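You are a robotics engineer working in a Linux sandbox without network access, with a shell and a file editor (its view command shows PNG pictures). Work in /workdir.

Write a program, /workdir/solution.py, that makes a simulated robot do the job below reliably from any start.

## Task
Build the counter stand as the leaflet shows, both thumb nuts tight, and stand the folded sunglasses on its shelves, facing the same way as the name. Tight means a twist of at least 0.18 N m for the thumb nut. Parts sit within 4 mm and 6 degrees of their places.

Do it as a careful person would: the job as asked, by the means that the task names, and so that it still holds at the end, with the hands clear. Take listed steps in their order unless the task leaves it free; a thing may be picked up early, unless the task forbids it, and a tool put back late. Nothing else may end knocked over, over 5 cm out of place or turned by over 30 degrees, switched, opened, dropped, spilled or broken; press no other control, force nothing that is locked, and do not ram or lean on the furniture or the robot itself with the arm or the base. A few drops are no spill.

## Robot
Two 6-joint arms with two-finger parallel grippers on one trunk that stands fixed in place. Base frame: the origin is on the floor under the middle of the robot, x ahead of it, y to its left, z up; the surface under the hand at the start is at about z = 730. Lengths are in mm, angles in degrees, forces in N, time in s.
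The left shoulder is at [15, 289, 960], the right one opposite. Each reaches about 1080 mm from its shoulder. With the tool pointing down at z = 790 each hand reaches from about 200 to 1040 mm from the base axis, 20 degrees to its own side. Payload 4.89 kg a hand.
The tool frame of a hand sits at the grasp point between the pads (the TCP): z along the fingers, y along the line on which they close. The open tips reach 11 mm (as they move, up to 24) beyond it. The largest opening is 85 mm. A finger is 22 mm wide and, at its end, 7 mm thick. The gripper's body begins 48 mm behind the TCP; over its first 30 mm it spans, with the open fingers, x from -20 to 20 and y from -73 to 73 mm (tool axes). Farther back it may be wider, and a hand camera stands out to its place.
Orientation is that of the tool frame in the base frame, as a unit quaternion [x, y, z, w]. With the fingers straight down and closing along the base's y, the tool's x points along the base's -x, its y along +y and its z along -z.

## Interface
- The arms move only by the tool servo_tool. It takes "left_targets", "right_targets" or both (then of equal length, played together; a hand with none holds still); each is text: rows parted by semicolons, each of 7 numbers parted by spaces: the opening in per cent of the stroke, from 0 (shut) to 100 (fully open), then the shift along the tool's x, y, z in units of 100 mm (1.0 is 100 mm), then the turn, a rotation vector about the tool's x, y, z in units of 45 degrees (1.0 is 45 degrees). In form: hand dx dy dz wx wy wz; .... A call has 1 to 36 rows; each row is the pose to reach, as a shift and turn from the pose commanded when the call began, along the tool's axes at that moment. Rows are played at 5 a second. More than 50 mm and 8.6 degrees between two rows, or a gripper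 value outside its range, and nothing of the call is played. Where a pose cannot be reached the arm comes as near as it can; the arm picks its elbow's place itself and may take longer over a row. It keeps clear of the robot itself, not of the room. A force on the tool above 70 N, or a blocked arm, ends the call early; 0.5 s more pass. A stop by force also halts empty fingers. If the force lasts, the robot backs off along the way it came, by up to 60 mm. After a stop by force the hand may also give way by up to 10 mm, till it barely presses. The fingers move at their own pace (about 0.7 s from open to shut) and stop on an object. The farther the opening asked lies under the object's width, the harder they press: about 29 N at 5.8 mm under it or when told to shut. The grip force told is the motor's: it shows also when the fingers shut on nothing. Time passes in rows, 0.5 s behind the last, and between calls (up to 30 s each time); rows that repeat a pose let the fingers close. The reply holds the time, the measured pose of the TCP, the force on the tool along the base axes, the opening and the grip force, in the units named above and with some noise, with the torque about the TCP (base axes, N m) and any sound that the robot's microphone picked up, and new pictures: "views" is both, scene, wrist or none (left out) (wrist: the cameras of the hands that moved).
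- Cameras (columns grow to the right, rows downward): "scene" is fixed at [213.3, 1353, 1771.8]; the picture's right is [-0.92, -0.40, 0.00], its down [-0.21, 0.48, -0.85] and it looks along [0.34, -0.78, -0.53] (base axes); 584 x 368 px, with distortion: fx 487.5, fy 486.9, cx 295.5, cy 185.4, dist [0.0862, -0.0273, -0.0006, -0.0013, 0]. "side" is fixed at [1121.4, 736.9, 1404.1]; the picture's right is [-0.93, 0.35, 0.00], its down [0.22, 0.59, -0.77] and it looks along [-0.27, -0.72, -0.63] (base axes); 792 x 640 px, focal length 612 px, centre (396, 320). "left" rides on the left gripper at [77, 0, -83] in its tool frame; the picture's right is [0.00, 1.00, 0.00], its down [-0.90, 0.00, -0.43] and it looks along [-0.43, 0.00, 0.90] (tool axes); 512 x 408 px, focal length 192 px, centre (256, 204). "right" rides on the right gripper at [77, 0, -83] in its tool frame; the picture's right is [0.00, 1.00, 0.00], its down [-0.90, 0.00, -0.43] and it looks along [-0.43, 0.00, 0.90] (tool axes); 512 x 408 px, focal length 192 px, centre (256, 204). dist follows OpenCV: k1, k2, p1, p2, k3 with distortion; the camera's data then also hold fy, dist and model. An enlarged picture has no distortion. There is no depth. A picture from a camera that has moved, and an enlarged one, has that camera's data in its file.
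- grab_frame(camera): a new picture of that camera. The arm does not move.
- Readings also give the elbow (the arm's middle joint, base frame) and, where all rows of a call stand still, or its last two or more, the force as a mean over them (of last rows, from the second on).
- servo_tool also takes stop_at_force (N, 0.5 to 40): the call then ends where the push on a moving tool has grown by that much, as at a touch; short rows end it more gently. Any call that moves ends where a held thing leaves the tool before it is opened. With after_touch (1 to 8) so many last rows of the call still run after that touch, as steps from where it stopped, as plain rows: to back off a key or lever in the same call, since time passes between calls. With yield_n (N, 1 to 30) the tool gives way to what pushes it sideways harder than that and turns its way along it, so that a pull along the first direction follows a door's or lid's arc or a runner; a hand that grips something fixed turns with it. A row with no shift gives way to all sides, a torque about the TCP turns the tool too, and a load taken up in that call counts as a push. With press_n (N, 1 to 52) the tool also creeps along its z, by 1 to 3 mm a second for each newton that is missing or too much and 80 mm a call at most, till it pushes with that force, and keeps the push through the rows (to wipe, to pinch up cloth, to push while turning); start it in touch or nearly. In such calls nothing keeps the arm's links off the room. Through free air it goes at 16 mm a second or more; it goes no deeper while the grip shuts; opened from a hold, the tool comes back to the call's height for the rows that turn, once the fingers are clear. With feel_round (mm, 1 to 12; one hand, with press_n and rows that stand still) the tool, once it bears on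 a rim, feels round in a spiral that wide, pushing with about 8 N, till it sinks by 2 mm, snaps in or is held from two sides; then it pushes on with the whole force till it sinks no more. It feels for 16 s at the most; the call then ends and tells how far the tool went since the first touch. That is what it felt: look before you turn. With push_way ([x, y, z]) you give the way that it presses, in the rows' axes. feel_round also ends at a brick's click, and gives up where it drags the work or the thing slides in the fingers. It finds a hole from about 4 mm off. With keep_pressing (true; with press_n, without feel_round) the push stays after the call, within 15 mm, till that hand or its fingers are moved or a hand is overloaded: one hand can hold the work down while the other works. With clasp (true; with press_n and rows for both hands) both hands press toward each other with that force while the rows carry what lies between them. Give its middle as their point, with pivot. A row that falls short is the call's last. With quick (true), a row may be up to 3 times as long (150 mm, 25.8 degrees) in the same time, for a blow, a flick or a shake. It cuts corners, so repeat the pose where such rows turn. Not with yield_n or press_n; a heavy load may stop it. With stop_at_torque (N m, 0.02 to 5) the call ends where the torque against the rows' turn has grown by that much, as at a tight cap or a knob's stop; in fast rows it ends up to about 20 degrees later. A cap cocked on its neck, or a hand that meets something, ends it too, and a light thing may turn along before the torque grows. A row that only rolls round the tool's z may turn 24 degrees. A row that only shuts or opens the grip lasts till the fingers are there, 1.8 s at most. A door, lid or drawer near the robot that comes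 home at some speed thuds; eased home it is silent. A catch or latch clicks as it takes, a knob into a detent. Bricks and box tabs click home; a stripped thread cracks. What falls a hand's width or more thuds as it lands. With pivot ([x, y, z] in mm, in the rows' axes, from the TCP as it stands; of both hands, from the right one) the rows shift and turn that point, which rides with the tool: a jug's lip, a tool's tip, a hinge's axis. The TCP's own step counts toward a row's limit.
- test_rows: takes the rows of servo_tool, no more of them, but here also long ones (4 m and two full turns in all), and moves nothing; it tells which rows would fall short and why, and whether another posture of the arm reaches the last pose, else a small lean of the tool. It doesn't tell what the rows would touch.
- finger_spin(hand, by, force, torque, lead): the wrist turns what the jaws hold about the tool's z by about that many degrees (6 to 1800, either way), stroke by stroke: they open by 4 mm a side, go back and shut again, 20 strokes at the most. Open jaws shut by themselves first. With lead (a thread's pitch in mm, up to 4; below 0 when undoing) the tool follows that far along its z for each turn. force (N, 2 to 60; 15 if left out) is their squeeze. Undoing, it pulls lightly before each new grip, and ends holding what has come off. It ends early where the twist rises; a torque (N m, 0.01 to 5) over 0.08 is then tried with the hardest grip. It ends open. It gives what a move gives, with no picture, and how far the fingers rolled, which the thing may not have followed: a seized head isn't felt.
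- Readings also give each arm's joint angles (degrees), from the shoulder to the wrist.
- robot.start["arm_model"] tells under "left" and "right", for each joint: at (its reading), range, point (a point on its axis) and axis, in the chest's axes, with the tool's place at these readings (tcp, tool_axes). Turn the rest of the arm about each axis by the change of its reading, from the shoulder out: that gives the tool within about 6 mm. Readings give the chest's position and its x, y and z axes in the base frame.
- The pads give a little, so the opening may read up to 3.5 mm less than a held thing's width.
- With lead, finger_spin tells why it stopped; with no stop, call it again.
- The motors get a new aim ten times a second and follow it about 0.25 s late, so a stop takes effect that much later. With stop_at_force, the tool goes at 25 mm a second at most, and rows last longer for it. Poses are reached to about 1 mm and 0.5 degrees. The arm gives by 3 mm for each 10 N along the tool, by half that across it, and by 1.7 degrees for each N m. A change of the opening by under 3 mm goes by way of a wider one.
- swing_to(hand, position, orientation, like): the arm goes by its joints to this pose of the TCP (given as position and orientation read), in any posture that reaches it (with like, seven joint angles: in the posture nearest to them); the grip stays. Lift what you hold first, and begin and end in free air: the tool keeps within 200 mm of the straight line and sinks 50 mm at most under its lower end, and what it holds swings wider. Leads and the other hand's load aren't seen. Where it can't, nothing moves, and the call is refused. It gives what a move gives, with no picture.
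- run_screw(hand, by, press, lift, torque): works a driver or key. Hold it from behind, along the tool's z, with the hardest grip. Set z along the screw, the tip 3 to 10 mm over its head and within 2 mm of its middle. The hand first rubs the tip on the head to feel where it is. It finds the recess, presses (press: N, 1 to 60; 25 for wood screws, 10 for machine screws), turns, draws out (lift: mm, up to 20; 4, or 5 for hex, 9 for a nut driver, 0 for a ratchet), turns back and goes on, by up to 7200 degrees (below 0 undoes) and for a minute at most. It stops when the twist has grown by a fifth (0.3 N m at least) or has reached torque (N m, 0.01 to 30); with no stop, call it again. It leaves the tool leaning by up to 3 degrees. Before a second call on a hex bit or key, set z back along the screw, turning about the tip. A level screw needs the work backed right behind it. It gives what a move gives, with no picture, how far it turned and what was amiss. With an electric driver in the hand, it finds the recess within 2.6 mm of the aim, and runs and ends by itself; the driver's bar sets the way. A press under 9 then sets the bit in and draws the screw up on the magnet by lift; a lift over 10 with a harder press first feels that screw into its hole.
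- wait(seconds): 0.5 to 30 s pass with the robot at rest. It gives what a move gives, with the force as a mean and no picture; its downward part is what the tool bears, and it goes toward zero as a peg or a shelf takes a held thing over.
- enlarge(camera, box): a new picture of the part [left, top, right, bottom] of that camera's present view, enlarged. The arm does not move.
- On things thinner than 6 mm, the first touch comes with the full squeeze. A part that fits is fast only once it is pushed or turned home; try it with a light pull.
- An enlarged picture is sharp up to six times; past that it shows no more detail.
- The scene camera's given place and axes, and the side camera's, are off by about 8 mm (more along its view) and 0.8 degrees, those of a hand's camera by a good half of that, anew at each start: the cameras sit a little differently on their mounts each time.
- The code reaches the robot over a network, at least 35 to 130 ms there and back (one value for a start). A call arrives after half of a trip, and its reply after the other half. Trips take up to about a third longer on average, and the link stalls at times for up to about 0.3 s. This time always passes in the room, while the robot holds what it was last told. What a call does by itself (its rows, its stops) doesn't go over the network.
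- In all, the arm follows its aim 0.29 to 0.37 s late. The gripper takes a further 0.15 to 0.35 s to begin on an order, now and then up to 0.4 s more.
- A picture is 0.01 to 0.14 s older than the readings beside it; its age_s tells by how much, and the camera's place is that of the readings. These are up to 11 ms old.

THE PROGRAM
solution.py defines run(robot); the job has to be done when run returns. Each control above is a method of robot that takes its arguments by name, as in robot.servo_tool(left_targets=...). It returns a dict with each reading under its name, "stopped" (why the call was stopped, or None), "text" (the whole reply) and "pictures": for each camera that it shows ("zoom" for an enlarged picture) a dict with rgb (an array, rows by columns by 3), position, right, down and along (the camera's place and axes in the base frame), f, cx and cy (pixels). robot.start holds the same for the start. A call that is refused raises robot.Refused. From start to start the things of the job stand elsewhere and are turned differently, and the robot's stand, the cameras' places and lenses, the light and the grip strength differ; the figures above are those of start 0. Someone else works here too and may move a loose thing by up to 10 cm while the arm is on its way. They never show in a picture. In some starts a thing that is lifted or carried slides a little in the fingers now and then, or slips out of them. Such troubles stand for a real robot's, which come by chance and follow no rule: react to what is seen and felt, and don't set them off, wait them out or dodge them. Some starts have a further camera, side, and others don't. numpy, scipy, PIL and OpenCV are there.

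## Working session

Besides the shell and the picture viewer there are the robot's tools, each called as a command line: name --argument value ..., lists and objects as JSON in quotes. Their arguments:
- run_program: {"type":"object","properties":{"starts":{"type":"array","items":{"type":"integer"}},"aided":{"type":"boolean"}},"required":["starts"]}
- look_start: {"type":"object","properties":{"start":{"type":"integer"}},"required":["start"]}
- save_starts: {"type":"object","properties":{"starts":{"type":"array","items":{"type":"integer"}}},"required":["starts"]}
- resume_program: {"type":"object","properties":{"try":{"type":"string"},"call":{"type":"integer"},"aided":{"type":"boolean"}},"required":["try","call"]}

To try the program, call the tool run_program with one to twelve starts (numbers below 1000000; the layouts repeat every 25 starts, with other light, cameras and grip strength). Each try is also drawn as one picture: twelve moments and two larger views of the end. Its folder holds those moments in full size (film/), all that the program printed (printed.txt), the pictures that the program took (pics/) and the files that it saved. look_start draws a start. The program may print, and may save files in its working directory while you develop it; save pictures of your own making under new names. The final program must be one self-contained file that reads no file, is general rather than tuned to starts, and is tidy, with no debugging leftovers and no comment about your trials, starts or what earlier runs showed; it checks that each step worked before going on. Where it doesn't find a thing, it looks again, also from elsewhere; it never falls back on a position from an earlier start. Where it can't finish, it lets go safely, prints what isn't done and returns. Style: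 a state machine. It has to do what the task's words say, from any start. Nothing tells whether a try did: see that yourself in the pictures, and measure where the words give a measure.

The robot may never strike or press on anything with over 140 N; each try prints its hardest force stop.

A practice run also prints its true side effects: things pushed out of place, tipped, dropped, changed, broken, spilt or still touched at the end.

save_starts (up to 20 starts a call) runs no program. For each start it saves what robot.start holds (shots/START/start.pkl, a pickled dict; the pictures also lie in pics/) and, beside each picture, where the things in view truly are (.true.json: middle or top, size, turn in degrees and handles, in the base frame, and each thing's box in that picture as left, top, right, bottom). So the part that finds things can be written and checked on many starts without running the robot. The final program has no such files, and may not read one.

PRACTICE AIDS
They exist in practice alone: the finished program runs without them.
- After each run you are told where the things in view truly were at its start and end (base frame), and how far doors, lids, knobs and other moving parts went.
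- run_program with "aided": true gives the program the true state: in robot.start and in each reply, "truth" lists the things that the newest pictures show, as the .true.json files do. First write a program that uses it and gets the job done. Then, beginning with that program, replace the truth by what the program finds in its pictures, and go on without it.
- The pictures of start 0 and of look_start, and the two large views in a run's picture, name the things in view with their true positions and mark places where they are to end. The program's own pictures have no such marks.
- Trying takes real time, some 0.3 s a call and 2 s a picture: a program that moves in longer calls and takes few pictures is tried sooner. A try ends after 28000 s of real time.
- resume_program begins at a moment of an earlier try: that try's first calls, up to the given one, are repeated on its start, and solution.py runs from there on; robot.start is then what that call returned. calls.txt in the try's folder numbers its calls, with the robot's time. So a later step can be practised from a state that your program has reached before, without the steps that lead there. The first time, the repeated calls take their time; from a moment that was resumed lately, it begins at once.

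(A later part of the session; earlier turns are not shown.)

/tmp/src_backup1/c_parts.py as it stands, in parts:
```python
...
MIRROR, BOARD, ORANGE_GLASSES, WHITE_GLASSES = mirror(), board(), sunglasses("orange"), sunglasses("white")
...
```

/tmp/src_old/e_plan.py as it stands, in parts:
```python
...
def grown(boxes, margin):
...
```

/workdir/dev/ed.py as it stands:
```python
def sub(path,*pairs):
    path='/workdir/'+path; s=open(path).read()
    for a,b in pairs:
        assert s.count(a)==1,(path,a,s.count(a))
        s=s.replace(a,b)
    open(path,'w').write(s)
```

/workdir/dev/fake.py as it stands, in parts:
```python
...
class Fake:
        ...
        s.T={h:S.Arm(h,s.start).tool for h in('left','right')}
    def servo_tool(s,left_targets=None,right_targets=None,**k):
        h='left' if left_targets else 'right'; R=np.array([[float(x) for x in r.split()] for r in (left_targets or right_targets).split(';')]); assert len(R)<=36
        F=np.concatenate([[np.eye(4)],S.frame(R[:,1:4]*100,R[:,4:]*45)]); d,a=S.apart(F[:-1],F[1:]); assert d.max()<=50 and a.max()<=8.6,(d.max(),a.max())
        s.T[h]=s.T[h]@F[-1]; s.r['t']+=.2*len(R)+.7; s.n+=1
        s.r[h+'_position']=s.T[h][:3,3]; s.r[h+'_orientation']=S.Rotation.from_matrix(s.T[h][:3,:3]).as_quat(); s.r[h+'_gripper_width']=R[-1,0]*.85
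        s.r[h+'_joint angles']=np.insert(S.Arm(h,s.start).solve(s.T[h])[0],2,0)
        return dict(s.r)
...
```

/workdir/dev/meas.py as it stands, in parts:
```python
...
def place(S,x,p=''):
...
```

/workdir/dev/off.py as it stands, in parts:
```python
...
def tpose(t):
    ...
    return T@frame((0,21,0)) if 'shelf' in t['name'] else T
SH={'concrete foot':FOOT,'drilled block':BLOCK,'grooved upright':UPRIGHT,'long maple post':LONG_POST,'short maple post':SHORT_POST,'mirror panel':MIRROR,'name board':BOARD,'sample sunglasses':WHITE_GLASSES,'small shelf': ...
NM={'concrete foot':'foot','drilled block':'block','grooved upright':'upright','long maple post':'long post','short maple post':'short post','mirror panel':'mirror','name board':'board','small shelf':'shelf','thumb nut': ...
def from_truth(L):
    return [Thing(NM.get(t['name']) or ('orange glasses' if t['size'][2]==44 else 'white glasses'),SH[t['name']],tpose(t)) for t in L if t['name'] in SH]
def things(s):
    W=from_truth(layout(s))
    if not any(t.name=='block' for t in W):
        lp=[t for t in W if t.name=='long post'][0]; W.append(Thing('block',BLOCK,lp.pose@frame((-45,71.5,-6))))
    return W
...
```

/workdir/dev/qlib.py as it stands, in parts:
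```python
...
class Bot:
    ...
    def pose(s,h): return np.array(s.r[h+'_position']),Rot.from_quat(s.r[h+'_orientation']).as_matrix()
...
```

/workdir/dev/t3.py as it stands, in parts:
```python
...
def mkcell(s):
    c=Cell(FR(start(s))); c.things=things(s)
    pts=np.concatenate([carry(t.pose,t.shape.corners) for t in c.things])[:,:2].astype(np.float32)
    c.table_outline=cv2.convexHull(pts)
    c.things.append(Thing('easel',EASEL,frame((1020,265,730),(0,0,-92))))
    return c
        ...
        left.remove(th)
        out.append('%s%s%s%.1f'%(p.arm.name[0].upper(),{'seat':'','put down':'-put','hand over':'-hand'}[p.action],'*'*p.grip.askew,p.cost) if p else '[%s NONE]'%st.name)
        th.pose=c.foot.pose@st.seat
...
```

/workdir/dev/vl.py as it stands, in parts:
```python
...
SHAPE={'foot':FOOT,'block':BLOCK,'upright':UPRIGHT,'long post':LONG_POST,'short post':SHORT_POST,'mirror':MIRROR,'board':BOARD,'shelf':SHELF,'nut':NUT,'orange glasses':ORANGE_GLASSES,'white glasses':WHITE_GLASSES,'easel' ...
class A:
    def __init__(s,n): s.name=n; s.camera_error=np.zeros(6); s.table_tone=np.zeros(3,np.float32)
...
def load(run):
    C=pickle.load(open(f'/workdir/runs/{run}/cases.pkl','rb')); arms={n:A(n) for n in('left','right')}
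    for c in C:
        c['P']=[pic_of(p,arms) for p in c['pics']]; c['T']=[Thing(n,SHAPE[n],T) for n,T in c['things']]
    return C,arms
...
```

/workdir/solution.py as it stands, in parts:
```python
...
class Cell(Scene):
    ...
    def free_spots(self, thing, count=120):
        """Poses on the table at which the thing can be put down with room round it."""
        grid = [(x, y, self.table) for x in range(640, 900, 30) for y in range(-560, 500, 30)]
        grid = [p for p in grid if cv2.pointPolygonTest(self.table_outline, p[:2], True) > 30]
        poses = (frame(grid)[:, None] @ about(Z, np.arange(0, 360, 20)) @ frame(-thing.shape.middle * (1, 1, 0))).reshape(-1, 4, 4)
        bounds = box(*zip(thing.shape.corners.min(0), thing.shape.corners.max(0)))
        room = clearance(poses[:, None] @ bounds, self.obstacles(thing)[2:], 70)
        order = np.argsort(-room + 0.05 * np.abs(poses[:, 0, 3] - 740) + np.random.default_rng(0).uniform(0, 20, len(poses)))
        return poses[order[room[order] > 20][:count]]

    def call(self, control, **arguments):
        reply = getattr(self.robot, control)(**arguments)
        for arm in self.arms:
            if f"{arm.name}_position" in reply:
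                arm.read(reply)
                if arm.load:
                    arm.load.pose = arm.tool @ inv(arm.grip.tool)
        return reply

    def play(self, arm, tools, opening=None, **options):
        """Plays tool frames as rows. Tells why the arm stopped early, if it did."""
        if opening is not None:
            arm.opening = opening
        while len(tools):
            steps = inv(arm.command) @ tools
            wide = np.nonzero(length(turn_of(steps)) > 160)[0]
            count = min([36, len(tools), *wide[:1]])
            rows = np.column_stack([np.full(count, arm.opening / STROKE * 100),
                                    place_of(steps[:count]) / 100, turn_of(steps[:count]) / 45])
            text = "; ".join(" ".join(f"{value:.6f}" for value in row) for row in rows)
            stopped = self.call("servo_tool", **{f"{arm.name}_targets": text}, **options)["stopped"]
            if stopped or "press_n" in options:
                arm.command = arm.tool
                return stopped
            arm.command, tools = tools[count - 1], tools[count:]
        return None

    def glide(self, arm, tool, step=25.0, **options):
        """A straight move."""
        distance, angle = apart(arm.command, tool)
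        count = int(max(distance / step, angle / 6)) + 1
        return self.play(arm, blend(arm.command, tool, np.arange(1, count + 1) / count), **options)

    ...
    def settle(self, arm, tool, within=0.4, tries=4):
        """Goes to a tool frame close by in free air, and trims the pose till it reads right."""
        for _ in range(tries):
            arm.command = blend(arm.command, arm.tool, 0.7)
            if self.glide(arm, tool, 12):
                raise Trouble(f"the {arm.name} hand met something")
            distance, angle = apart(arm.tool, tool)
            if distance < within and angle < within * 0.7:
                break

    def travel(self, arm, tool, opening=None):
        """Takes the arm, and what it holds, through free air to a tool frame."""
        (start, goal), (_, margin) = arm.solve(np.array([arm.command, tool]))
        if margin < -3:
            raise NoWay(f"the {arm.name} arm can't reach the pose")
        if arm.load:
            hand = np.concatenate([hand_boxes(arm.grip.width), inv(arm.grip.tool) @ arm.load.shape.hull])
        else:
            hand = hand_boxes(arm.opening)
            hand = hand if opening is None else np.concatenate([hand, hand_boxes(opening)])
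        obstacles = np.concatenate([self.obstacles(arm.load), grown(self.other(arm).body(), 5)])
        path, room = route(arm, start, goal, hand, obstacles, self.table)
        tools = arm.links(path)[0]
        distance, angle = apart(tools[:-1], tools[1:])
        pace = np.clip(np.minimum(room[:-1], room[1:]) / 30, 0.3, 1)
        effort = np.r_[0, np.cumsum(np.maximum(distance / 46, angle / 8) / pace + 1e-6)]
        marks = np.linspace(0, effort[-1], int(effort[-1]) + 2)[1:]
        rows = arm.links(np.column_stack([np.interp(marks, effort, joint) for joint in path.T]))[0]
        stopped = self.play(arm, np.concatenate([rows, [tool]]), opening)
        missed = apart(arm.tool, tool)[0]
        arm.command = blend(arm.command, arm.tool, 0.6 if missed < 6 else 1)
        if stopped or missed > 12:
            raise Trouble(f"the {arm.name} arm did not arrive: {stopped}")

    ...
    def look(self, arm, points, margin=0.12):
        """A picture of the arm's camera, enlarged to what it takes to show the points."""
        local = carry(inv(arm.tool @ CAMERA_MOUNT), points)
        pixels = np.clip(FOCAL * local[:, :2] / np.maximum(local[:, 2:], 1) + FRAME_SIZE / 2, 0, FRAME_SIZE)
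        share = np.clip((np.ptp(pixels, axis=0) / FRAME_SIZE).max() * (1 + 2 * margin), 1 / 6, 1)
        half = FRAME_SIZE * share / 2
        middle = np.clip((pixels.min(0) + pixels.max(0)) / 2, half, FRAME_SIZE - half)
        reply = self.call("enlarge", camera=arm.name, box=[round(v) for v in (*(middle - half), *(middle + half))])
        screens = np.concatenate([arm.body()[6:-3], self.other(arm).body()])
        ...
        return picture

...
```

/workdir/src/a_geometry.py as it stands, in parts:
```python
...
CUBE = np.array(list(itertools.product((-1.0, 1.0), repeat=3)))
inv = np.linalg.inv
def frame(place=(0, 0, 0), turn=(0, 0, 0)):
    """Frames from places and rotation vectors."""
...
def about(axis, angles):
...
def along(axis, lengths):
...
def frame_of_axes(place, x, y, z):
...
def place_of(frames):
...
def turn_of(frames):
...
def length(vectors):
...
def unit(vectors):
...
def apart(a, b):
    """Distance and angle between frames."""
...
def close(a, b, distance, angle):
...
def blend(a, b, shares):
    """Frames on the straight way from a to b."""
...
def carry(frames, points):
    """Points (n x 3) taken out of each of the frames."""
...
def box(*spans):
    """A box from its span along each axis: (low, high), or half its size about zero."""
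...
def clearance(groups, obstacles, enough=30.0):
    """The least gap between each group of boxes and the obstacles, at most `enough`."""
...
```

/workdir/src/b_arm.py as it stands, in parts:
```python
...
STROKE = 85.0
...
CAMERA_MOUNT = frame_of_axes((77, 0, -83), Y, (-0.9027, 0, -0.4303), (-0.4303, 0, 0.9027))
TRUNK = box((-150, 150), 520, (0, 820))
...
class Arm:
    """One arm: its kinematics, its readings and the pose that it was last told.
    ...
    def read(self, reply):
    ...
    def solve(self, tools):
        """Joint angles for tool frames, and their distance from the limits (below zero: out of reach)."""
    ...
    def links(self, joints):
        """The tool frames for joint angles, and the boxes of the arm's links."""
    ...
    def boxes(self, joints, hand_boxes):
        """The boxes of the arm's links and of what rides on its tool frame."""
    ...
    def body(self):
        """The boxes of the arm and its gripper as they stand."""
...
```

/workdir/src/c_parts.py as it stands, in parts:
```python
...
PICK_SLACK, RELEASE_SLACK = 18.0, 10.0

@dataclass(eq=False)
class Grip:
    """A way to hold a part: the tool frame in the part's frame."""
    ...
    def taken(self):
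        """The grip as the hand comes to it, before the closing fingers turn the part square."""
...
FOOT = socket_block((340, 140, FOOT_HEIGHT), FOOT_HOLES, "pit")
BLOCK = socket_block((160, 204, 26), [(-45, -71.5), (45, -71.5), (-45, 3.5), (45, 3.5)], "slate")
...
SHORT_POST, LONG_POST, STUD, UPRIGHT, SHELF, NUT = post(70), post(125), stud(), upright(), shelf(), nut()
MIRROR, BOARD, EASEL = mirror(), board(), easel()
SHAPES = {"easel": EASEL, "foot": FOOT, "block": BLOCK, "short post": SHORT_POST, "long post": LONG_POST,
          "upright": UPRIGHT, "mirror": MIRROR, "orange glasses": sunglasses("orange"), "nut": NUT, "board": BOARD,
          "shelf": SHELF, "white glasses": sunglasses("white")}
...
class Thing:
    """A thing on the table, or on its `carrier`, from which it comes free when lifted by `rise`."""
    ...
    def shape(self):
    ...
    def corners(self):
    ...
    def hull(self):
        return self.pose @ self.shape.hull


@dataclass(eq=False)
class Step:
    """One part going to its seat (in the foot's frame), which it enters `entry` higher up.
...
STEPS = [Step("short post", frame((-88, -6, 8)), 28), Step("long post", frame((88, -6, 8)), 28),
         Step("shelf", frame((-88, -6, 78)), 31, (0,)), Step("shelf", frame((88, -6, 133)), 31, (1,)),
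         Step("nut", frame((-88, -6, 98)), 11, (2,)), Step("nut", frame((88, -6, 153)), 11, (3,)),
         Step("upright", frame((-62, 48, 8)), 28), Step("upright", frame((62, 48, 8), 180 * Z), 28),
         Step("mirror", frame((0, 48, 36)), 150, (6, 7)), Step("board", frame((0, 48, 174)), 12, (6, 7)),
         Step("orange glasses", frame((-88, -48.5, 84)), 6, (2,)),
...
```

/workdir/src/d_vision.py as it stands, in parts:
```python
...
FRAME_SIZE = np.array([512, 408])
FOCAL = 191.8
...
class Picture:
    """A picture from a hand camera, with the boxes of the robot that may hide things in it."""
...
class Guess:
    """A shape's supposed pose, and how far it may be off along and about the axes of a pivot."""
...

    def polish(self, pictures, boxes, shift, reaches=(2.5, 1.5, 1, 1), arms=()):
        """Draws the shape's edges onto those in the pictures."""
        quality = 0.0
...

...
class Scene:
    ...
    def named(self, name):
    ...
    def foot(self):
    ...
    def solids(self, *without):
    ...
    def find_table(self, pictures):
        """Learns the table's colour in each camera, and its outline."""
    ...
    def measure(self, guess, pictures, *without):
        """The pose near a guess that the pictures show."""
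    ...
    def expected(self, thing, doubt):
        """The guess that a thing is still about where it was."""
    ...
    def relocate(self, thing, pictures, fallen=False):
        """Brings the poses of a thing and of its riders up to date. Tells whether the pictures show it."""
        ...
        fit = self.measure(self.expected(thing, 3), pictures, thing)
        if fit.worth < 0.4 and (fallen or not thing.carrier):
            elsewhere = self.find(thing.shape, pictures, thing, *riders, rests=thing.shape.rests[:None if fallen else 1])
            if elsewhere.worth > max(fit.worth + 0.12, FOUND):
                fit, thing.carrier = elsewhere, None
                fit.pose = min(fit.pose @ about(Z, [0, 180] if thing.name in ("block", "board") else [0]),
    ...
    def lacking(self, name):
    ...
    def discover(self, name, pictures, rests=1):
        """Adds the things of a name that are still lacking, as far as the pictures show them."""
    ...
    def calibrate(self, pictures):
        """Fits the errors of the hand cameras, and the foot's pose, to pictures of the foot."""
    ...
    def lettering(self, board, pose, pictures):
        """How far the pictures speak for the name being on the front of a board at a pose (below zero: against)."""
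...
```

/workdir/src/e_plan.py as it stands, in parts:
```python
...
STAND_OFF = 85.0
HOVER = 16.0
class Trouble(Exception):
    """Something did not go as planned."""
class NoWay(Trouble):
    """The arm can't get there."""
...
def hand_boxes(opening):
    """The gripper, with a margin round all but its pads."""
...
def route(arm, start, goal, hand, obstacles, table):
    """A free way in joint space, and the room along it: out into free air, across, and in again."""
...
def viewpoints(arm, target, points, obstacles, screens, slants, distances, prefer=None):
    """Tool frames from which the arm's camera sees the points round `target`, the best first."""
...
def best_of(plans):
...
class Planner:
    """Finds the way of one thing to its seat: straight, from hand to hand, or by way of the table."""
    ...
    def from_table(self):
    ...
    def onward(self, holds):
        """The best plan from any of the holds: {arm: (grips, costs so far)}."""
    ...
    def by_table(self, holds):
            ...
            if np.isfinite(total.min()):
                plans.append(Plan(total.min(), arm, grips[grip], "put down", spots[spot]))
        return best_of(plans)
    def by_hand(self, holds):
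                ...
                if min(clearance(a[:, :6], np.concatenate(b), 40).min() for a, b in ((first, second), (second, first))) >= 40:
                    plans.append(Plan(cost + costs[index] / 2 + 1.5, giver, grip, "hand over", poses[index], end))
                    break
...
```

```bash
cd /workdir; cat > src/f_cell.py <<'E'
# ---------------------------------------------------------------------------- the robot in its cell

STRAIGHT_DOWN = about(Y, 180)
HOLD_DOUBT = np.array([4, 1, 3, 1.2, 5, 1.2])


class Cell(Scene):
    """The robot among the things, and its basic moves."""

    def __init__(self, robot):
        super().__init__()
        self.robot = robot
        self.arms = [Arm("left", robot.start), Arm("right", robot.start)]
        self.at_rest = True

    def other(self, arm):
        return self.arms[arm is self.arms[0]]

    def obstacles(self, *without):
        room = [box((450, 1600), 1200, (self.table - 100, self.table)), TRUNK]
        return np.concatenate([room] + [thing.hull for thing in self.things if thing not in without])

    def free_spots(self, thing, count=120):
        """Poses on the table at which the thing can be put down with room round it."""
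        grid = [(x, y, self.table) for x in range(520, 900, 30) for y in range(-560, 560, 30)
                if cv2.pointPolygonTest(self.table_outline, (x, y), True) > 40]
        poses = frame(grid)[:, None] @ about(Z, np.arange(0, 360, 20)) @ frame(-thing.shape.middle * (1, 1, 0))
        poses = poses.reshape(-1, 4, 4)
        bounds = box(*zip(thing.shape.corners.min(0), thing.shape.corners.max(0)))
        room = clearance(poses[:, None] @ bounds, self.obstacles(thing)[2:], 70)
        mixing = np.random.default_rng(0).uniform(0, 20, len(poses))
        order = np.argsort(0.05 * np.abs(poses[:, 0, 3] - 740) + mixing - room)
        return poses[order[room[order] > 20][:count]]

    def call(self, control, **arguments):
        reply = getattr(self.robot, control)(**arguments)
        self.at_rest = control != "servo_tool"
        for arm in self.arms:
            if f"{arm.name}_position" in reply:
                arm.read(reply)
        for arm in self.arms:
            if arm.load:
                arm.load.pose = arm.tool @ inv(arm.hold)
                if not arm.holding:
                    raise Trouble(f"the {arm.load.name} slipped out of the hand")
        return reply

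    def play(self, arm, tools, opening=None, **options):
        """Plays tool frames as rows. Tells why the arm stopped early, if it did."""
        if opening is not None:
            arm.opening = opening
        while len(tools):
            steps = inv(arm.command) @ tools
            wide = np.nonzero(length(turn_of(steps)) > 160)[0]
            count = min([36, len(tools), *wide[:1]])
            rows = np.column_stack([np.full(count, arm.opening / STROKE * 100),
                                    place_of(steps[:count]) / 100, turn_of(steps[:count]) / 45])
            text = "; ".join(" ".join(f"{value:.6f}" for value in row) for row in rows)
            stopped = self.call("servo_tool", **{f"{arm.name}_targets": text}, **options)["stopped"]
            if stopped or "press_n" in options:
                arm.command = arm.tool
                return stopped
            arm.command, tools = tools[count - 1], tools[count:]
        return None

    def glide(self, arm, tool, step=25.0, **options):
        """A straight move."""
        distance, angle = apart(arm.command, tool)
        count = int(max(distance / step, angle / 6)) + 1
        return self.play(arm, blend(arm.command, tool, np.arange(1, count + 1) / count), **options)

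    def set_fingers(self, arm, opening):
        self.play(arm, arm.command[None], opening)

    def settle(self, arm, tool, within=0.4, tries=4):
        """Goes to a tool frame close by in free air, and trims the pose till it reads right."""
        for _ in range(tries):
            arm.command = blend(arm.command, arm.tool, 0.7)
            if self.glide(arm, tool, 12, stop_at_force=15):
                raise Trouble(f"the {arm.name} hand met something")
            if close(arm.tool, tool, within, 0.7 * within):
                break

    def travel(self, arm, tool, opening=None):
        """Takes the arm, and what it holds, through free air to a tool frame."""
        (start, goal), (_, margin) = arm.solve(np.array([arm.command, tool]))
        if margin < -3:
            raise NoWay(f"the {arm.name} arm can't reach the pose")
        hand = [hand_boxes(round(arm.width))]
        if arm.load:
            hand.append(inv(arm.hold) @ arm.load.shape.hull)
        if opening is not None and abs(opening - arm.width) > 1:
            hand.append(hand_boxes(opening))
        obstacles = np.concatenate([self.obstacles(arm.load), grown(self.other(arm).body(), 5)])
        path, room = route(arm, start, goal, np.concatenate(hand), obstacles, self.table)
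        tools = arm.links(path)[0]
        distance, angle = apart(tools[:-1], tools[1:])
        pace = np.clip(np.minimum(room[:-1], room[1:]) / 30, 0.3, 1)
        effort = np.r_[0, np.cumsum(np.maximum(distance / 46, angle / 8) / pace + 1e-6)]
        marks = np.linspace(0, effort[-1], int(effort[-1]) + 2)[1:]
        rows = arm.links(np.column_stack([np.interp(marks, effort, joint) for joint in path.T]))[0]
        stopped = self.play(arm, np.concatenate([rows, [tool]]), opening)
        missed = apart(arm.tool, tool)[0]
        arm.command = blend(arm.command, arm.tool, 0.6 if missed < 6 else 1)
        if stopped or missed > 12:
            raise Trouble(f"the {arm.name} arm did not arrive")

    def park(self, *arms):
        for arm in arms:
            home = frame((arm.base[0] + 380, arm.base[1] + 60 * arm.side, self.table + 330)) @ STRAIGHT_DOWN
            if not arm.load and not close(arm.tool, home, 20, 10):
                self.travel(arm, home, STROKE)

    def look(self, arm, points, margin=0.12):
        """A picture of the arm's camera, enlarged to what it takes to show the points."""
        if not self.at_rest:
            self.call("wait", seconds=0.5)
        local = carry(inv(arm.tool @ CAMERA_MOUNT), points)
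        pixels = np.clip(FOCAL * local[:, :2] / np.maximum(local[:, 2:], 1) + FRAME_SIZE / 2, 0, FRAME_SIZE)
        share = np.clip((np.ptp(pixels, axis=0) / FRAME_SIZE).max() * (1 + 2 * margin), 1 / 6, 1)
        half = FRAME_SIZE * share / 2
        middle = np.clip((pixels.min(0) + pixels.max(0)) / 2, half, FRAME_SIZE - half)
        reply = self.call("enlarge", camera=arm.name, box=[round(v) for v in (*(middle - half), *(middle + half))])
        screens = np.concatenate([arm.body()[6:-3], self.other(arm).body()])
        picture = Picture(reply["pictures"]["zoom"], arm, screens)
        arm.offsets.append(place_of(picture.tool) - place_of(arm.reading))
        return picture

    def observe(self, arm, points, slants, distances, prefer=None, avoid=()):
        """Takes the arm's empty hand to where its camera sees the points. Tells whether it got there."""
        obstacles = np.concatenate([self.obstacles(), self.other(arm).body(), *avoid])
        screens = np.concatenate([self.other(arm).body(), self.solids()])
        for tool in viewpoints(arm, points.mean(0), points, obstacles, screens, slants, distances, prefer)[:40:8]:
            try:
                self.travel(arm, tool, STROKE)
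                return True
            except NoWay:
                continue
        return False

    def view(self, points, slants, distances, prefer=None):
        """Pictures of the points from each free hand that can get a view of them."""
        pictures = []
        for arm in self.arms:
            if not arm.load and self.observe(arm, points, slants, distances, prefer):
                pictures.append(self.look(arm, points))
                self.park(arm)
        return pictures

    def sweep(self, aside):
        """Pictures of the whole table, from places that lie `aside` of the usual ones."""
        pictures = []
        for arm, lanes in zip(self.arms, ((330, 60), (-480, -200))):
            for y, (x, pitch) in itertools.product(() if arm.load else lanes, ((700, 26), (760, 53))):
                camera = frame((x - abs(aside) / 2, y + aside, self.table + 470)) @ about(Y, 180 - pitch) @ about(Z, 90)
                try:
                    self.travel(arm, camera @ inv(CAMERA_MOUNT), STROKE)
                except NoWay:
                    continue
                pictures.append(self.look(arm, carry(camera, np.array([(-72, -97, 100), (72, 17, 100)])), 0))
            self.park(arm)
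        return pictures

    def close_in(self, arm, tool):
        """Brings the open fingers round a thing."""
        self.settle(arm, tool @ along(Z, -STAND_OFF), 1.5, 1)
        self.settle(arm, tool @ along(Z, -26), 0.7, 3)
        if self.glide(arm, tool, stop_at_force=8) and not close(arm.tool, tool, 3, 3):
            raise Trouble(f"the {arm.name} hand met something")

    def clasp(self, arm, thing, grip):
        """Shuts the fingers on a thing; on sunglasses only lightly."""
        for opening in np.arange(grip.width - 2, 5, -3.1) if "glasses" in thing.name else [0]:
            self.set_fingers(arm, opening)
            if arm.squeeze > 7:
                break
        if not arm.holding or abs(arm.width - grip.width) > 6:
            raise Trouble(f"the fingers did not find the {thing.name}")
        miss = place_of(inv(thing.pose @ grip.taken().tool) @ arm.tool) * (1, 0, 1)
        arm.load, arm.grip, arm.hold = thing, replace(grip, skew=frame()), grip.tool @ frame(miss)

    def let_go(self, arm):
        arm.load = None
        self.set_fingers(arm, arm.grip.opening(releasing=True))
        self.glide(arm, arm.command @ along(Z, -STAND_OFF), 20)

    def measure_hold(self, arm, pictures):
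        """Measures how the held thing sits between the fingers."""
        thing, tool = arm.load, next(picture.tool for picture in pictures if picture.arm is arm)
        fits = []
        for scale in (1, (3, 1, 3, 1, 3, 1)):
            guess = Guess(thing.shape, tool @ inv(arm.hold), tool @ along(Z, 8), HOLD_DOUBT * scale)
            fits.append(self.measure(guess, pictures, thing))
        fit = fits[1] if fits[1].agreement > fits[0].agreement + 0.05 else fits[0]
        if fit.agreement > 0.05:
            arm.hold = inv(fit.pose) @ tool
            thing.pose = arm.tool @ inv(arm.hold)

    def hover(self, arm, pose, entry, spot):
        """Holds the load over a pose that it is to enter, and looks at it and at the spot with both cameras."""
        thing, observer = arm.load, self.other(arm)
        self.travel(arm, along(Z, entry + HOVER) @ pose @ arm.hold)
        points = np.concatenate([thing.corners, spot + 14 * CUBE])
        ways = pose @ arm.hold @ along(Z, [0, -STAND_OFF])
        room = arm.boxes(arm.solve(ways)[0], hand_boxes(arm.grip.opening()))
        across = 0.65 if thing.shape is NUT else 1
        self.observe(observer, points, (62, 50, 75), 200 + thing.shape.radius + np.array([0, 90, 200]),
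                     lambda rays, _: 2 * np.abs(across - np.abs(unit(rays * (1, 1, 0)) @ arm.tool[:3, 1])), room)
        pictures = [self.look(hand, points) for hand in self.arms]
        self.measure_hold(arm, pictures)
        return pictures

    def lower(self, arm, mouth, seat, entry, force, slack):
        """Lowers the load through the mouth to within `slack` of its seat, feeling for the way where it catches."""
        def height():
            return arm.load.pose[2, 3] - seat[2, 3]

        self.settle(arm, along(Z, entry + 5) @ mouth @ arm.hold)
        caught = entry > 20 and self.glide(arm, along(Z, entry - 8) @ mouth @ arm.hold, stop_at_force=force)
        for _ in range(3):
            if not caught:
                self.glide(arm, along(Z, -6) @ seat @ arm.hold, stop_at_force=force)
            if height() > slack and force > 5:
                down = arm.command[:3, :3].T @ -Z
                self.play(arm, np.array([arm.command] * 2), press_n=8, feel_round=3, push_way=down.tolist())
            if height() <= slack:
                return
            caught = entry < 40 or height() > entry - 6
        self.glide(arm, along(Z, entry + HOVER - height()) @ arm.command, 12)
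        raise Trouble(f"the {arm.load.name} does not go down to its place")

    def set_down(self, arm, pose, entry=0):
        self.hover(arm, pose, entry, place_of(pose))
        self.lower(arm, pose, pose, entry, 6 if entry else 3, 5)
        self.let_go(arm)
        self.park(self.other(arm))


E
cat > src/g_job.py <<'E'
# ---------------------------------------------------------------------------- the job

SNUG, TIGHT = 0.1, 0.26
ROUNDS = 10


class Job(Cell):
    """The state machine: each state does its work and returns the next one."""

    def __init__(self, robot):
        super().__init__(robot)
        self.done, self.tight = {}, []
        self.step = self.thing = self.plan = self.origin = self.last_seen = None
        self.name_read = False
        self.rounds = 0

    def work(self):
        state = self.survey
        while state:
            try:
                state = state()
            except (Trouble, self.robot.Refused) as trouble:
                print(f"{state.__name__}: {trouble}")
                self.rounds += 1
                state = self.recover if self.rounds < ROUNDS else self.give_up

    @property
    def holder(self):
        return next((arm for arm in self.arms if arm.load), None)

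    def seat(self, step):
        return self.foot.pose @ step.seat

    def seated(self, thing):
        """The thing as it would be in the present step's seat."""
        return Thing(thing.name, self.seat(self.step), self.foot, self.step.entry + 5)

    def sits(self, thing, step, height=3):
        misses = inv(self.seat(step)) @ thing.pose @ thing.shape.turns
        x, y, z = place_of(misses[0])
        return np.hypot(x, y) < 6 and abs(z) < height and length(turn_of(misses)).min() < (15 if thing.shape is NUT else 7)

    def survey(self):
        """Finds the table and everything on it."""
        self.things, pictures = [], []
        for aside in (0, 70, -70):
            pictures += self.sweep(aside)
            self.find_table(pictures)
            for name in ("easel", "foot"):
                self.discover(name, pictures)
            if self.named("foot") and self.calibrate(pictures):
                for name in SHAPES:
                    self.discover(name, pictures, 1 if aside >= 0 else None)
                if not any(self.lacking(step.name) for step in STEPS):
                    break
        if not self.named("foot"):
            raise Trouble("the foot is not to be seen")
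        return functools.partial(self.align_cameras, pictures)

    def align_cameras(self, pictures):
        """Takes close pictures of the foot from all sides, to learn how the hand cameras are mounted."""
        points = carry(self.foot.pose, FOOT.corners * (0.8, 1, 1))
        for arm in self.arms:
            tools = [STRAIGHT_DOWN]
            for slants, distance in (((10, 0, 20), 230), ((40, 30), 260), ((25, 10), 170), ((40, 30), 260), ((25, 10), 170)):
                def novel(_, options):
                    return -np.minimum(apart(options[:, None], np.array(tools))[1].min(1), 100) / 40

                if self.observe(arm, points, slants, (distance, distance + 60), novel):
                    pictures.append(self.look(arm, points))
                    tools.append(arm.tool)
            self.park(arm)
        if not self.calibrate(pictures):
            raise Trouble("the pictures of the foot do not agree")
        self.step = STEPS[0]
        return self.choose

    def choose(self):
        """Goes on to the first open step, and plans the way of its part."""
        for self.step in (step for step in STEPS if step not in self.done):
            things = [thing for thing in self.named(self.step.name) if thing not in self.done.values()]
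            things = [thing for thing in things if thing.carrier is self.foot] or things
            if not things:
                return self.give_up
            if self.sits(things[0], self.step) and (things[0].shape is not NUT or things[0] in self.tight):
                self.done[self.step], self.rounds = things[0], 0
                continue
            if things[0].shape is BOARD and not self.name_read:
                self.thing = things[0]
                return self.read_name
            plans = {Planner(self, thing, self.step).from_table(): thing for thing in things}
            self.plan = best_of(plans)
            self.rounds += 1
            if not self.plan or self.rounds >= ROUNDS:
                return self.give_up
            self.thing = plans[self.plan]
            return self.approach
        return self.inspect

    def read_name(self):
        """Finds out which side of the board bears the name."""
        board = self.thing
        self.park(*self.arms)
        for distance in (260, 340, 200):
            pictures = self.view(board.corners, (55, 45, 65), distance + np.array([0, 100, 220]),
                                 lambda rays, _: 4 * (1 - np.abs(rays @ board.pose[:3, 1])))
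            if not self.relocate(board, pictures):
                return self.miss(board)
            front, back = (self.lettering(board, pose, pictures) for pose in board.pose @ about(Z, [0, 180]))
            if abs(front - back) > 0.3:
                board.pose, self.name_read = board.pose @ about(Z, 180 * (back > front)), True
                return self.choose
        raise Trouble("the name can't be made out")

    def approach(self):
        """Brings the open hand before the part and looks whether it is still there."""
        arm, grip, thing = self.plan.arm, self.plan.grip, self.thing
        self.park(self.other(arm))
        self.travel(arm, thing.pose @ grip.taken().tool @ along(Z, -STAND_OFF), grip.opening())
        planned = thing.pose
        if not self.relocate(thing, [self.look(arm, np.concatenate([thing.corners, place_of(planned) + 35 * CUBE]))]):
            return self.miss(thing)
        if thing.shape is NUT:
            thing.pose = frame(place_of(thing.pose) - place_of(planned)) @ planned
        return self.take if close(thing.pose, planned, 7, 5) else self.choose

    def take(self):
        """Grips the part and lifts it free."""
        arm, grip, thing = self.plan.arm, self.plan.grip, self.thing
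        self.close_in(arm, thing.pose @ grip.taken().tool)
        fit = self.measure(self.expected(thing, 2), [self.look(arm, thing.corners, 0.3)], thing)
        if fit.sight > 0.25 and (fit.agreement < 0.05 or apart(fit.pose, thing.pose)[0] > 5):
            raise Trouble(f"the {thing.name} is no longer between the fingers")
        if thing.shape is NUT and self.sits(thing, self.step, 9):
            arm.grip = grip
            return self.tighten
        self.origin = replace(thing)
        self.clasp(arm, thing, grip)
        thing.carrier, thing.rise = None, Thing.rise
        self.glide(arm, along(Z, self.origin.rise) @ arm.command, 10)
        return self.carry_on

    def carry_on(self):
        """Plans the way on for the part as it is held."""
        arm = self.holder
        self.park(self.other(arm))
        self.plan = Planner(self, self.thing, self.step).onward({arm: ([arm.grip], np.zeros(1))})
        if not self.plan:
            return self.put_back
        return {"seat": self.mount, "put down": self.put_down, "hand over": self.hand_over}[self.plan.action]

    def put_down(self):
        """Lays the part where a hand can take it afresh."""
        self.set_down(self.holder, self.plan.pose)
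        self.thing.pose = self.plan.pose
        return self.choose

    def put_back(self):
        """Returns the part to where it was taken from."""
        self.set_down(self.holder, self.origin.pose, self.origin.rise - 5 if self.origin.carrier else 0)
        self.thing.move_to(self.origin)
        return self.choose

    def hand_over(self):
        """Passes the part to the other hand."""
        giver, grip, thing = self.holder, self.plan.next_grip, self.thing
        taker = self.other(giver)
        self.travel(giver, self.plan.pose @ giver.hold)
        self.travel(taker, thing.pose @ grip.tool @ along(Z, -STAND_OFF), grip.opening())
        self.measure_hold(giver, [self.look(arm, thing.corners) for arm in self.arms])
        self.close_in(taker, thing.pose @ grip.tool)
        self.clasp(taker, thing, grip)
        self.let_go(giver)
        return self.carry_on

    def mount(self):
        """Aims the part at what it goes on, and lowers it into its seat."""
        arm, step, thing, seat = self.holder, self.step, self.thing, self.seat(self.step)
        offset = inv(seat) @ self.plan.pose
        drop, turn = offset[2, 3], about(Z, turn_of(offset)[2])
        arm.hold, arm.grip = turn @ arm.hold, replace(arm.grip, tool=turn @ arm.grip.tool)
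        pictures = self.hover(arm, along(Z, drop) @ seat, step.entry - drop, place_of(seat) + step.entry * Z)
        if thing.shape is BOARD:
            front, back = (self.lettering(thing, pose, pictures) for pose in thing.pose @ about(Z, [0, 180]))
            arm.hold = about(Z, 180 * (back > front + 0.5)) @ arm.hold
        if not close(arm.hold, arm.grip.tool, 9, 8):
            arm.grip = replace(arm.grip, tool=arm.hold)
            return self.carry_on
        mouth = self.measure_mouth(pictures)
        if "glasses" in thing.name:
            self.lower(arm, mouth, mouth, step.entry, 3, 3)
        elif thing.shape is NUT:
            self.lower(arm, mouth, mouth, step.entry, 6, 8)
            return self.tighten
        elif drop:
            self.settle(arm, along(Z, step.entry + 5) @ mouth @ arm.hold)
            self.lower(arm, along(Z, drop + 6) @ mouth, along(Z, drop + 6) @ seat, step.entry - drop - 6, 6, 2)
        else:
            self.lower(arm, mouth, seat if step.supports else mouth, step.entry, 6, 2)
        return self.release

    def measure_mouth(self, pictures):
        """The present step's seat, put where the parts that it goes on are seen to stand."""
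        step, seat, shifts = self.step, self.seat(self.step), []
        for support, nominal in ([(self.done[STEPS[number]], self.seat(STEPS[number])) for number in step.supports]
                                 or [(self.foot, self.foot.pose)]):
            guess = Guess(support.shape, nominal, nominal @ along(Z, 14), np.array([1, 1, 0.5, 1.5, 1.5, 1.5]))
            if support.shape is FOOT:
                guess = Guess(FOOT, nominal, seat, np.array([1.5, 1.5, 0.5, 0, 0, 0.3]))
            fit = self.measure(guess, pictures, support)
            if fit.sight > 0.2 and fit.agreement < 0 and fit.quality < 0.4:
                self.last_seen = place_of(seat)
                raise Trouble(f"the {support.name} is not in its place")
            shifts.append(fit.pose @ inv(nominal))
        left, right = (carry(shift @ seat, np.array([(x, 0, step.entry)]))[0]
                       for shift, x in ((shifts[0], -62), (shifts[-1], 62)))
        x = unit((right - left) * (1, 1, 0))
        mouth = frame_of_axes((left + right) / 2 - step.entry * Z, x, np.cross(Z, x), Z)
        if step.name == "nut":
            mouth = self.measure(Guess(STUD, mouth, mouth, np.array([1.5, 1.5, 0.3, 0, 0, 0])), pictures).pose
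        return mouth

    def tighten(self):
        """Turns the nut stroke by stroke: lightly till it is snug, then slowly with the full grip."""
        arm = self.plan.arm
        arm.load, grip, seat = None, arm.grip, self.seat(self.step)
        axis = seat @ about(Z, turn_of(inv(seat) @ arm.tool @ inv(grip.tool))[2])
        obstacles = np.concatenate([self.obstacles(self.thing), self.other(arm).body()])
        first, last = stroke_range(arm, axis @ along(Z, 1), grip, obstacles)

        def swing(end, pace, sink, **options):
            start = turn_of(inv(axis) @ arm.command @ inv(grip.tool))[2]
            shares = np.linspace(0, 1, int(abs(end - start) / pace) + 2)[1:]
            poses = axis @ along(Z, 2 - sink * shares) @ about(Z, start + shares * (end - start))
            return self.play(arm, poses @ grip.tool, **options)

        stops = 0
        for turned in range(0, 4500, first - last):
            self.set_fingers(arm, grip.opening(releasing=True))
            swing(first, 22, 0, quick=True)
            firm = stops or turned > 2800
            self.set_fingers(arm, 0 if firm else grip.width - 3.5)
            if not arm.holding or abs(arm.width - grip.width) > 4:
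                raise Trouble("the nut is not on its post")
            stopped = (swing(last, 3, 1, stop_at_torque=TIGHT) if firm else
                       swing(last, 20, 1.5, quick=True, stop_at_torque=SNUG))
            stops = stops + 1 if stopped else 0
            if stops == 3:
                self.tight.append(self.thing)
                return self.release
        self.thing.move_to(self.seated(self.thing))
        raise Trouble("the nut does not come tight")

    def release(self):
        """Lets go, and looks whether the part sits in its place."""
        arm, thing = self.plan.arm, self.thing
        thing.move_to(self.seated(thing))
        self.let_go(arm)
        found = self.relocate(thing, [self.look(hand, thing.corners, 0.25) for hand in self.arms])
        self.park(self.other(arm))
        return self.choose if found else self.miss(thing)

    def inspect(self):
        """Looks the finished stand over."""
        self.park(*self.arms)
        pictures = self.view(np.concatenate([thing.corners for thing in self.done.values()]), (45, 55, 35), (360, 440, 520))
        for step, thing in self.done.items():
            fit = self.measure(self.expected(thing, 2), pictures, thing)
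            if fit.sight > 0.5 and not fit.plausible:
                self.step = step
                return self.miss(self.done.pop(step))
        print("The stand is built and the sunglasses stand on it.")
        return None

    def miss(self, thing, place=None):
        print(f"the {thing.name} is not where it was expected")
        self.thing, self.last_seen = thing, place_of(thing.pose) if place is None else place
        return self.search

    def search(self):
        """Looks for a missing part round the place where it was last seen, then all over the table."""
        self.park(*self.arms)
        ring = (*self.last_seen[:2], self.table + 20) + CUBE * (120, 120, 20)
        pictures = self.view(ring, (20, 35, 5, 50), (360, 440, 520))
        for aside in (None, 0, 70):
            if aside is not None:
                pictures += self.sweep(aside)
                for base in self.named("foot") + self.named("block"):
                    self.relocate(base, pictures)
            if self.holder or self.relocate(self.thing, pictures, fallen=True):
                self.name_read &= self.thing.shape is not BOARD or bool(self.holder)
                self.last_seen = None
                return self.carry_on if self.holder else self.choose
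        return self.give_up

    def recover(self):
        """Draws the empty hands back after trouble, and takes the work up again."""
        for arm in self.arms:
            arm.command = arm.tool
            if arm.load and not arm.holding:
                thing, arm.load, self.last_seen = arm.load, None, place_of(arm.load.pose)
                places = [self.origin, self.seated(thing)]
                thing.move_to(min(places, key=lambda place: length((place_of(place.pose) - self.last_seen)[:2])))
        for arm in self.arms:
            others = np.concatenate([self.obstacles(), self.other(arm).body()])
            if not arm.load and clearance(arm.body(), others) < 25:
                self.set_fingers(arm, max(arm.opening, min(arm.width + RELEASE_SLACK, STROKE)))
                self.glide(arm, arm.command @ along(Z, -STAND_OFF), stop_at_force=15)
        if not self.step:
            return self.survey
        if self.last_seen is not None:
            return self.search
        return self.carry_on if self.holder else self.choose

    def give_up(self):
        """Puts back what is held, clears the hands and tells what is left undone."""
        for action in (self.recover, lambda: self.holder and self.put_back(), lambda: self.park(*self.arms)):
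            try:
                action()
            except (Trouble, self.robot.Refused) as trouble:
                print(f"give_up: {trouble}")
        print("Not done:", ", ".join(step.name for step in STEPS if step not in self.done) or "the last check")
        return None


def run(robot):
    Job(robot).work()
E
python - <<'E'
import sys; sys.path.insert(0,'dev')
from ed import sub
sub('src/c_parts.py',('''        return self.pose @ self.shape.hull
''','''        return self.pose @ self.shape.hull

    def move_to(self, place):
        self.pose, self.carrier, self.rise = place.pose, place.carrier, place.rise
'''))
sub('src/e_plan.py',('''@dataclass(eq=False)
class Plan:''','''def stroke_range(arm, axis, grip, obstacles):
    """The angles about the axis between which the hand can turn a nut, the more anticlockwise one first."""
    angles = np.arange(-150, 151, 5)
    joints, margins = arm.solve(axis @ about(Z, angles) @ grip.tool)
    free = (margins > 2) & (clearance(arm.boxes(joints, hand_boxes(grip.opening(True))), obstacles, 2) > 1)
    high = np.min(angles[~free & (angles > 0)], initial=155) - 5
    low = np.max(angles[~free & (angles < 0)], initial=-155) + 5
    if high - low < 30:
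        raise NoWay(f"the {arm.name} arm has no room to turn the nut")
    spare = max(0, high - low - 150) // 2
    return high - spare, low + spare


@dataclass(eq=False)
class Plan:'''))
sub('src/d_vision.py',('if fit.worth < 0.4 and (fallen or not thing.carrier):','if fit.worth < 0.4 and (fallen or fit.sight > 0.3 and not thing.carrier):'),
('fit, thing.carrier = elsewhere, None','fit, thing.carrier, thing.rise = elsewhere, None, Thing.rise'))
sub('src/g_job.py',('''        self.things, pictures = [], []
''','''        pictures = self.foot_pictures = self.things = []
'''.replace('pictures = self.foot_pictures = self.things = []','self.things, pictures = [], self.first_pictures')),
('return functools.partial(self.align_cameras, pictures)','return self.align_cameras'),
('def align_cameras(self, pictures):','def align_cameras(self):'),
('''        points = carry(self.foot.pose, FOOT.corners * (0.8, 1, 1))
''','''        points, pictures = carry(self.foot.pose, FOOT.corners * (0.8, 1, 1)), self.first_pictures
'''),
('self.done, self.tight = {}, []','self.done, self.tight, self.first_pictures = {}, [], []'),
('''            self.settle(arm, along(Z, step.entry + 5) @ mouth @ arm.hold)
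            self.lower(arm, along(Z, drop + 6)''','''            self.lower(arm, along(Z, drop + 6)'''))
sub('dev/off.py',("'sample sunglasses':WHITE_GLASSES","'sample sunglasses':SHAPES['white glasses']"),
("'white glasses'),SH[t['name']],tpose(t))","'white glasses'),tpose(t))"),
("Thing('block',BLOCK,lp.pose@frame((-45,71.5,-6))))","Thing('block',lp.pose@frame((-45,71.5,-6))))\n    b=[t for t in W if t.name=='block'][0]\n    for t in W:\n        if t.name in('upright','mirror','short post','long post'): t.carrier,t.rise=b,26"))
s=open('dev/vl.py').read(); a=s.index('SHAPE='); b=s.index('class A:')
s=s[:a]+'SHAPE=SHAPES\n'+s[b:]; s=s.replace('Thing(n,SHAPE[n],T)','Thing(n,T)'); open('dev/vl.py','w').write(s)
sub('dev/t3.py',("Thing('easel',EASEL,","Thing('easel',"),("'*'*p.grip.askew","'*'*(not np.allclose(p.grip.skew,np.eye(4)))"),("c.table_outline=cv2.convexHull(pts)","c.table_outline=cv2.convexHull(np.float32([(600,-720),(1300,-720),(1300,520),(600,520)]))"))
E
cd dev; python - <<'E'
from off import *
for n,S in SHAPES.items(): print(n,S.tall,len(S.grips),[ (r[2,:3].round(2).tolist(),round(r[2,3],1)) for r in S.rests] if S.grips else '')
E
(python t3.py 'range(0,13)' > /tmp/p1.txt &  python t3.py 'range(13,25)' > /tmp/p2.txt; wait; cat /tmp/p1.txt /tmp/p2.txt)
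```

```text
import 2.1
easel True 0 
foot False 0 
block False 0 
short post True 240 [([0.0, 0.0, 1.0], np.float64(0.0)), ([1.0, 0.0, 0.0], np.float64(9.0))]
long post True 276 [([0.0, 0.0, 1.0], np.float64(0.0)), ([1.0, 0.0, 0.0], np.float64(9.0))]
upright True 200 [([0.0, 0.0, 1.0], np.float64(0.0)), ([1.0, 0.0, 0.0], np.float64(9.0)), ([0.0, 1.0, 0.0], np.float64(9.0)), ([-0.0, -1.0, 0.0], np.float64(9.0)), ([-1.0, 0.0, 0.0], np.float64(9.0))]
mirror True 294 [([0.0, 0.0, 1.0], np.float64(0.0)), ([0.0, 1.0, 0.0], np.float64(2.0))]
orange glasses False 304 [([0.0, 0.0, 1.0], np.float64(0.0)), ([0.0, 0.99, 0.1], np.float64(0.2)), ([-0.04, -1.0, -0.0], np.float64(15.3)), ([-0.0, -0.1, -0.99], np.float64(37.1))]
nut False 52 [([0.0, 0.0, 1.0], np.float64(0.0)), ([-0.0, 0.0, -1.0], np.float64(16.0)), ([0.32, -0.56, 0.76], np.float64(5.0)), ([1.0, 0.0, 0.0], np.float64(13.0))]
board False 298 [([0.0, 0.0, 1.0], np.float64(0.0)), ([0.0, 1.0, 0.0], np.float64(14.0)), ([-0.0, -1.0, 0.0], np.float64(14.0)), ([-0.0, 0.0, -1.0], np.float64(32.0))]
shelf False 572 [([0.0, 0.0, 1.0], np.float64(0.0)), ([0.0, 0.19, -0.98], np.float64(21.9)), ([0.0, 1.0, 0.0], np.float64(54.0)), ([-0.0, -1.0, 0.0], np.float64(12.0))]
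white glasses False 304 [([0.0, 0.0, 1.0], np.float64(0.0)), ([0.0, 0.99, 0.1], np.float64(0.2)), ([-0.04, -1.0, -0.0], np.float64(15.3)), ([-0.0, -0.1, -0.99], np.float64(37.1))]
import 2.0
0 R0.1 L0.1 R0.1 R0.8 R0.4 R1.1 L0.2 L0.2 L1.5 R-put*5.5 R0.4 R0.4 8.8s
1 L0.7 L0.1 R0.1 R0.3 R0.5 L1.3 L0.3 L0.1 L0.4 R-put2.9 R1.3 R1.9 6.6s
2 R0.1 L0.0 R0.1 R1.0 R0.4 R0.6 L0.3 L0.0 L0.1 R0.5 R0.7 R1.3 5.6s
3 L0.1 R0.3 R0.3 R-put2.4 R0.6 R0.4 L0.4 R0.7 L-hand3.6 R-put2.6 L0.4 R0.4 14.6s
4 L0.2 R0.1 R0.1 R2.4 R0.4 R1.5 R0.3 L2.1 L2.2 R-put*5.1 R0.4 R-put2.8 10.1s
5 L0.1 R0.1 R0.3 R1.3 R0.6 R1.0 L0.4 R0.4 L-hand3.2 R-put4.0 L0.4 R0.4 16.9s
6 L0.1 R0.0 R0.3 R0.1 R1.0 R0.4 R0.7 R0.1 R2.2 R-put2.5 R0.4 R0.4 12.6s
7 L0.0 L0.1 R0.3 R0.1 R1.4 R0.4 L0.2 L0.4 L-hand3.6 R-put*5.1 L0.4 R0.4 17.5s
8 L0.1 R0.1 R0.5 R0.4 R0.8 R1.0 L0.2 R0.3 L-hand3.9 R-put3.6 L0.4 R0.4 11.9s
9 R0.3 L0.1 R0.1 R-put4.0 R0.4 R1.1 L0.2 L0.1 L0.4 R-put*6.1 R0.4 R0.7 9.4s
10 L0.0 L0.1 R0.1 R-put*3.7 R0.5 R0.4 L0.1 L0.3 L0.4 R*2.6 L0.6 R0.4 8.2s
11 L0.0 L0.1 R0.1 R-put2.9 L0.4 R0.4 L0.1 L0.3 L0.4 R-put2.1 R0.4 R0.4 10.1s
12 L0.0 L0.1 R0.5 R0.6 L0.6 R0.6 L0.2 L0.4 L1.5 R-put*6.5 L0.4 R0.4 5.9s
import 1.7
13 L0.0 R0.2 R0.3 R0.6 R0.8 R0.4 L0.4 R0.8 L-hand4.4 R-put3.3 L0.4 R0.4 16.4s
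14 L0.1 L0.1 R0.3 [shelf NONE] R0.4 R1.4 L0.1 L0.0 L0.2 R*2.9 R0.4 R1.0 7.4s
15 L0.1 R0.1 R0.3 R0.3 R1.0 R0.6 L0.6 R0.4 L13.0 R-put4.1 L0.4 R0.4 7.8s
16 L0.0 L0.1 R0.6 R-put2.4 L0.6 R0.4 L0.2 L0.2 L-hand2.7 R-put*6.2 L0.4 L0.6 18.5s
17 R0.3 R0.0 R1.4 R0.5 R4.2 R0.4 L-hand3.0 R1.1 L-hand2.4 R*5.5 R1.0 R0.4 16.1s
18 L0.1 R0.3 R0.3 R-put2.6 R0.7 R0.4 L0.4 L1.1 [mirror NONE] R0.4 L0.4 R0.4 10.4s
19 L0.1 L0.1 R-put2.3 R-put2.4 L0.4 R0.4 L0.1 L0.3 L1.4 R0.4 L0.8 R0.4 12.2s
20 L0.1 L0.1 R0.3 R-put*4.9 L0.4 R0.4 L0.2 L0.4 L-hand3.6 R*4.3 L0.4 R0.4 22.3s
21 L0.1 R0.3 R0.5 R-put2.4 L0.6 R0.4 L0.4 L0.8 L-hand3.8 R1.1 L0.4 R0.4 13.5s
22 L0.7 L0.1 R0.6 R*3.1 R0.4 R0.6 L0.3 L0.1 L0.4 R1.0 R0.4 L1.5 7.9s
23 L0.1 R0.1 R0.1 R0.3 R0.4 R0.8 L0.4 R0.3 L-hand2.4 R0.8 R0.4 L1.5 12.1s
24 L0.1 L0.1 R0.2 R0.1 L0.4 R0.4 L0.1 L0.3 L-hand9.4 R-put*6.8 R1.0 R0.4 10.0s
```

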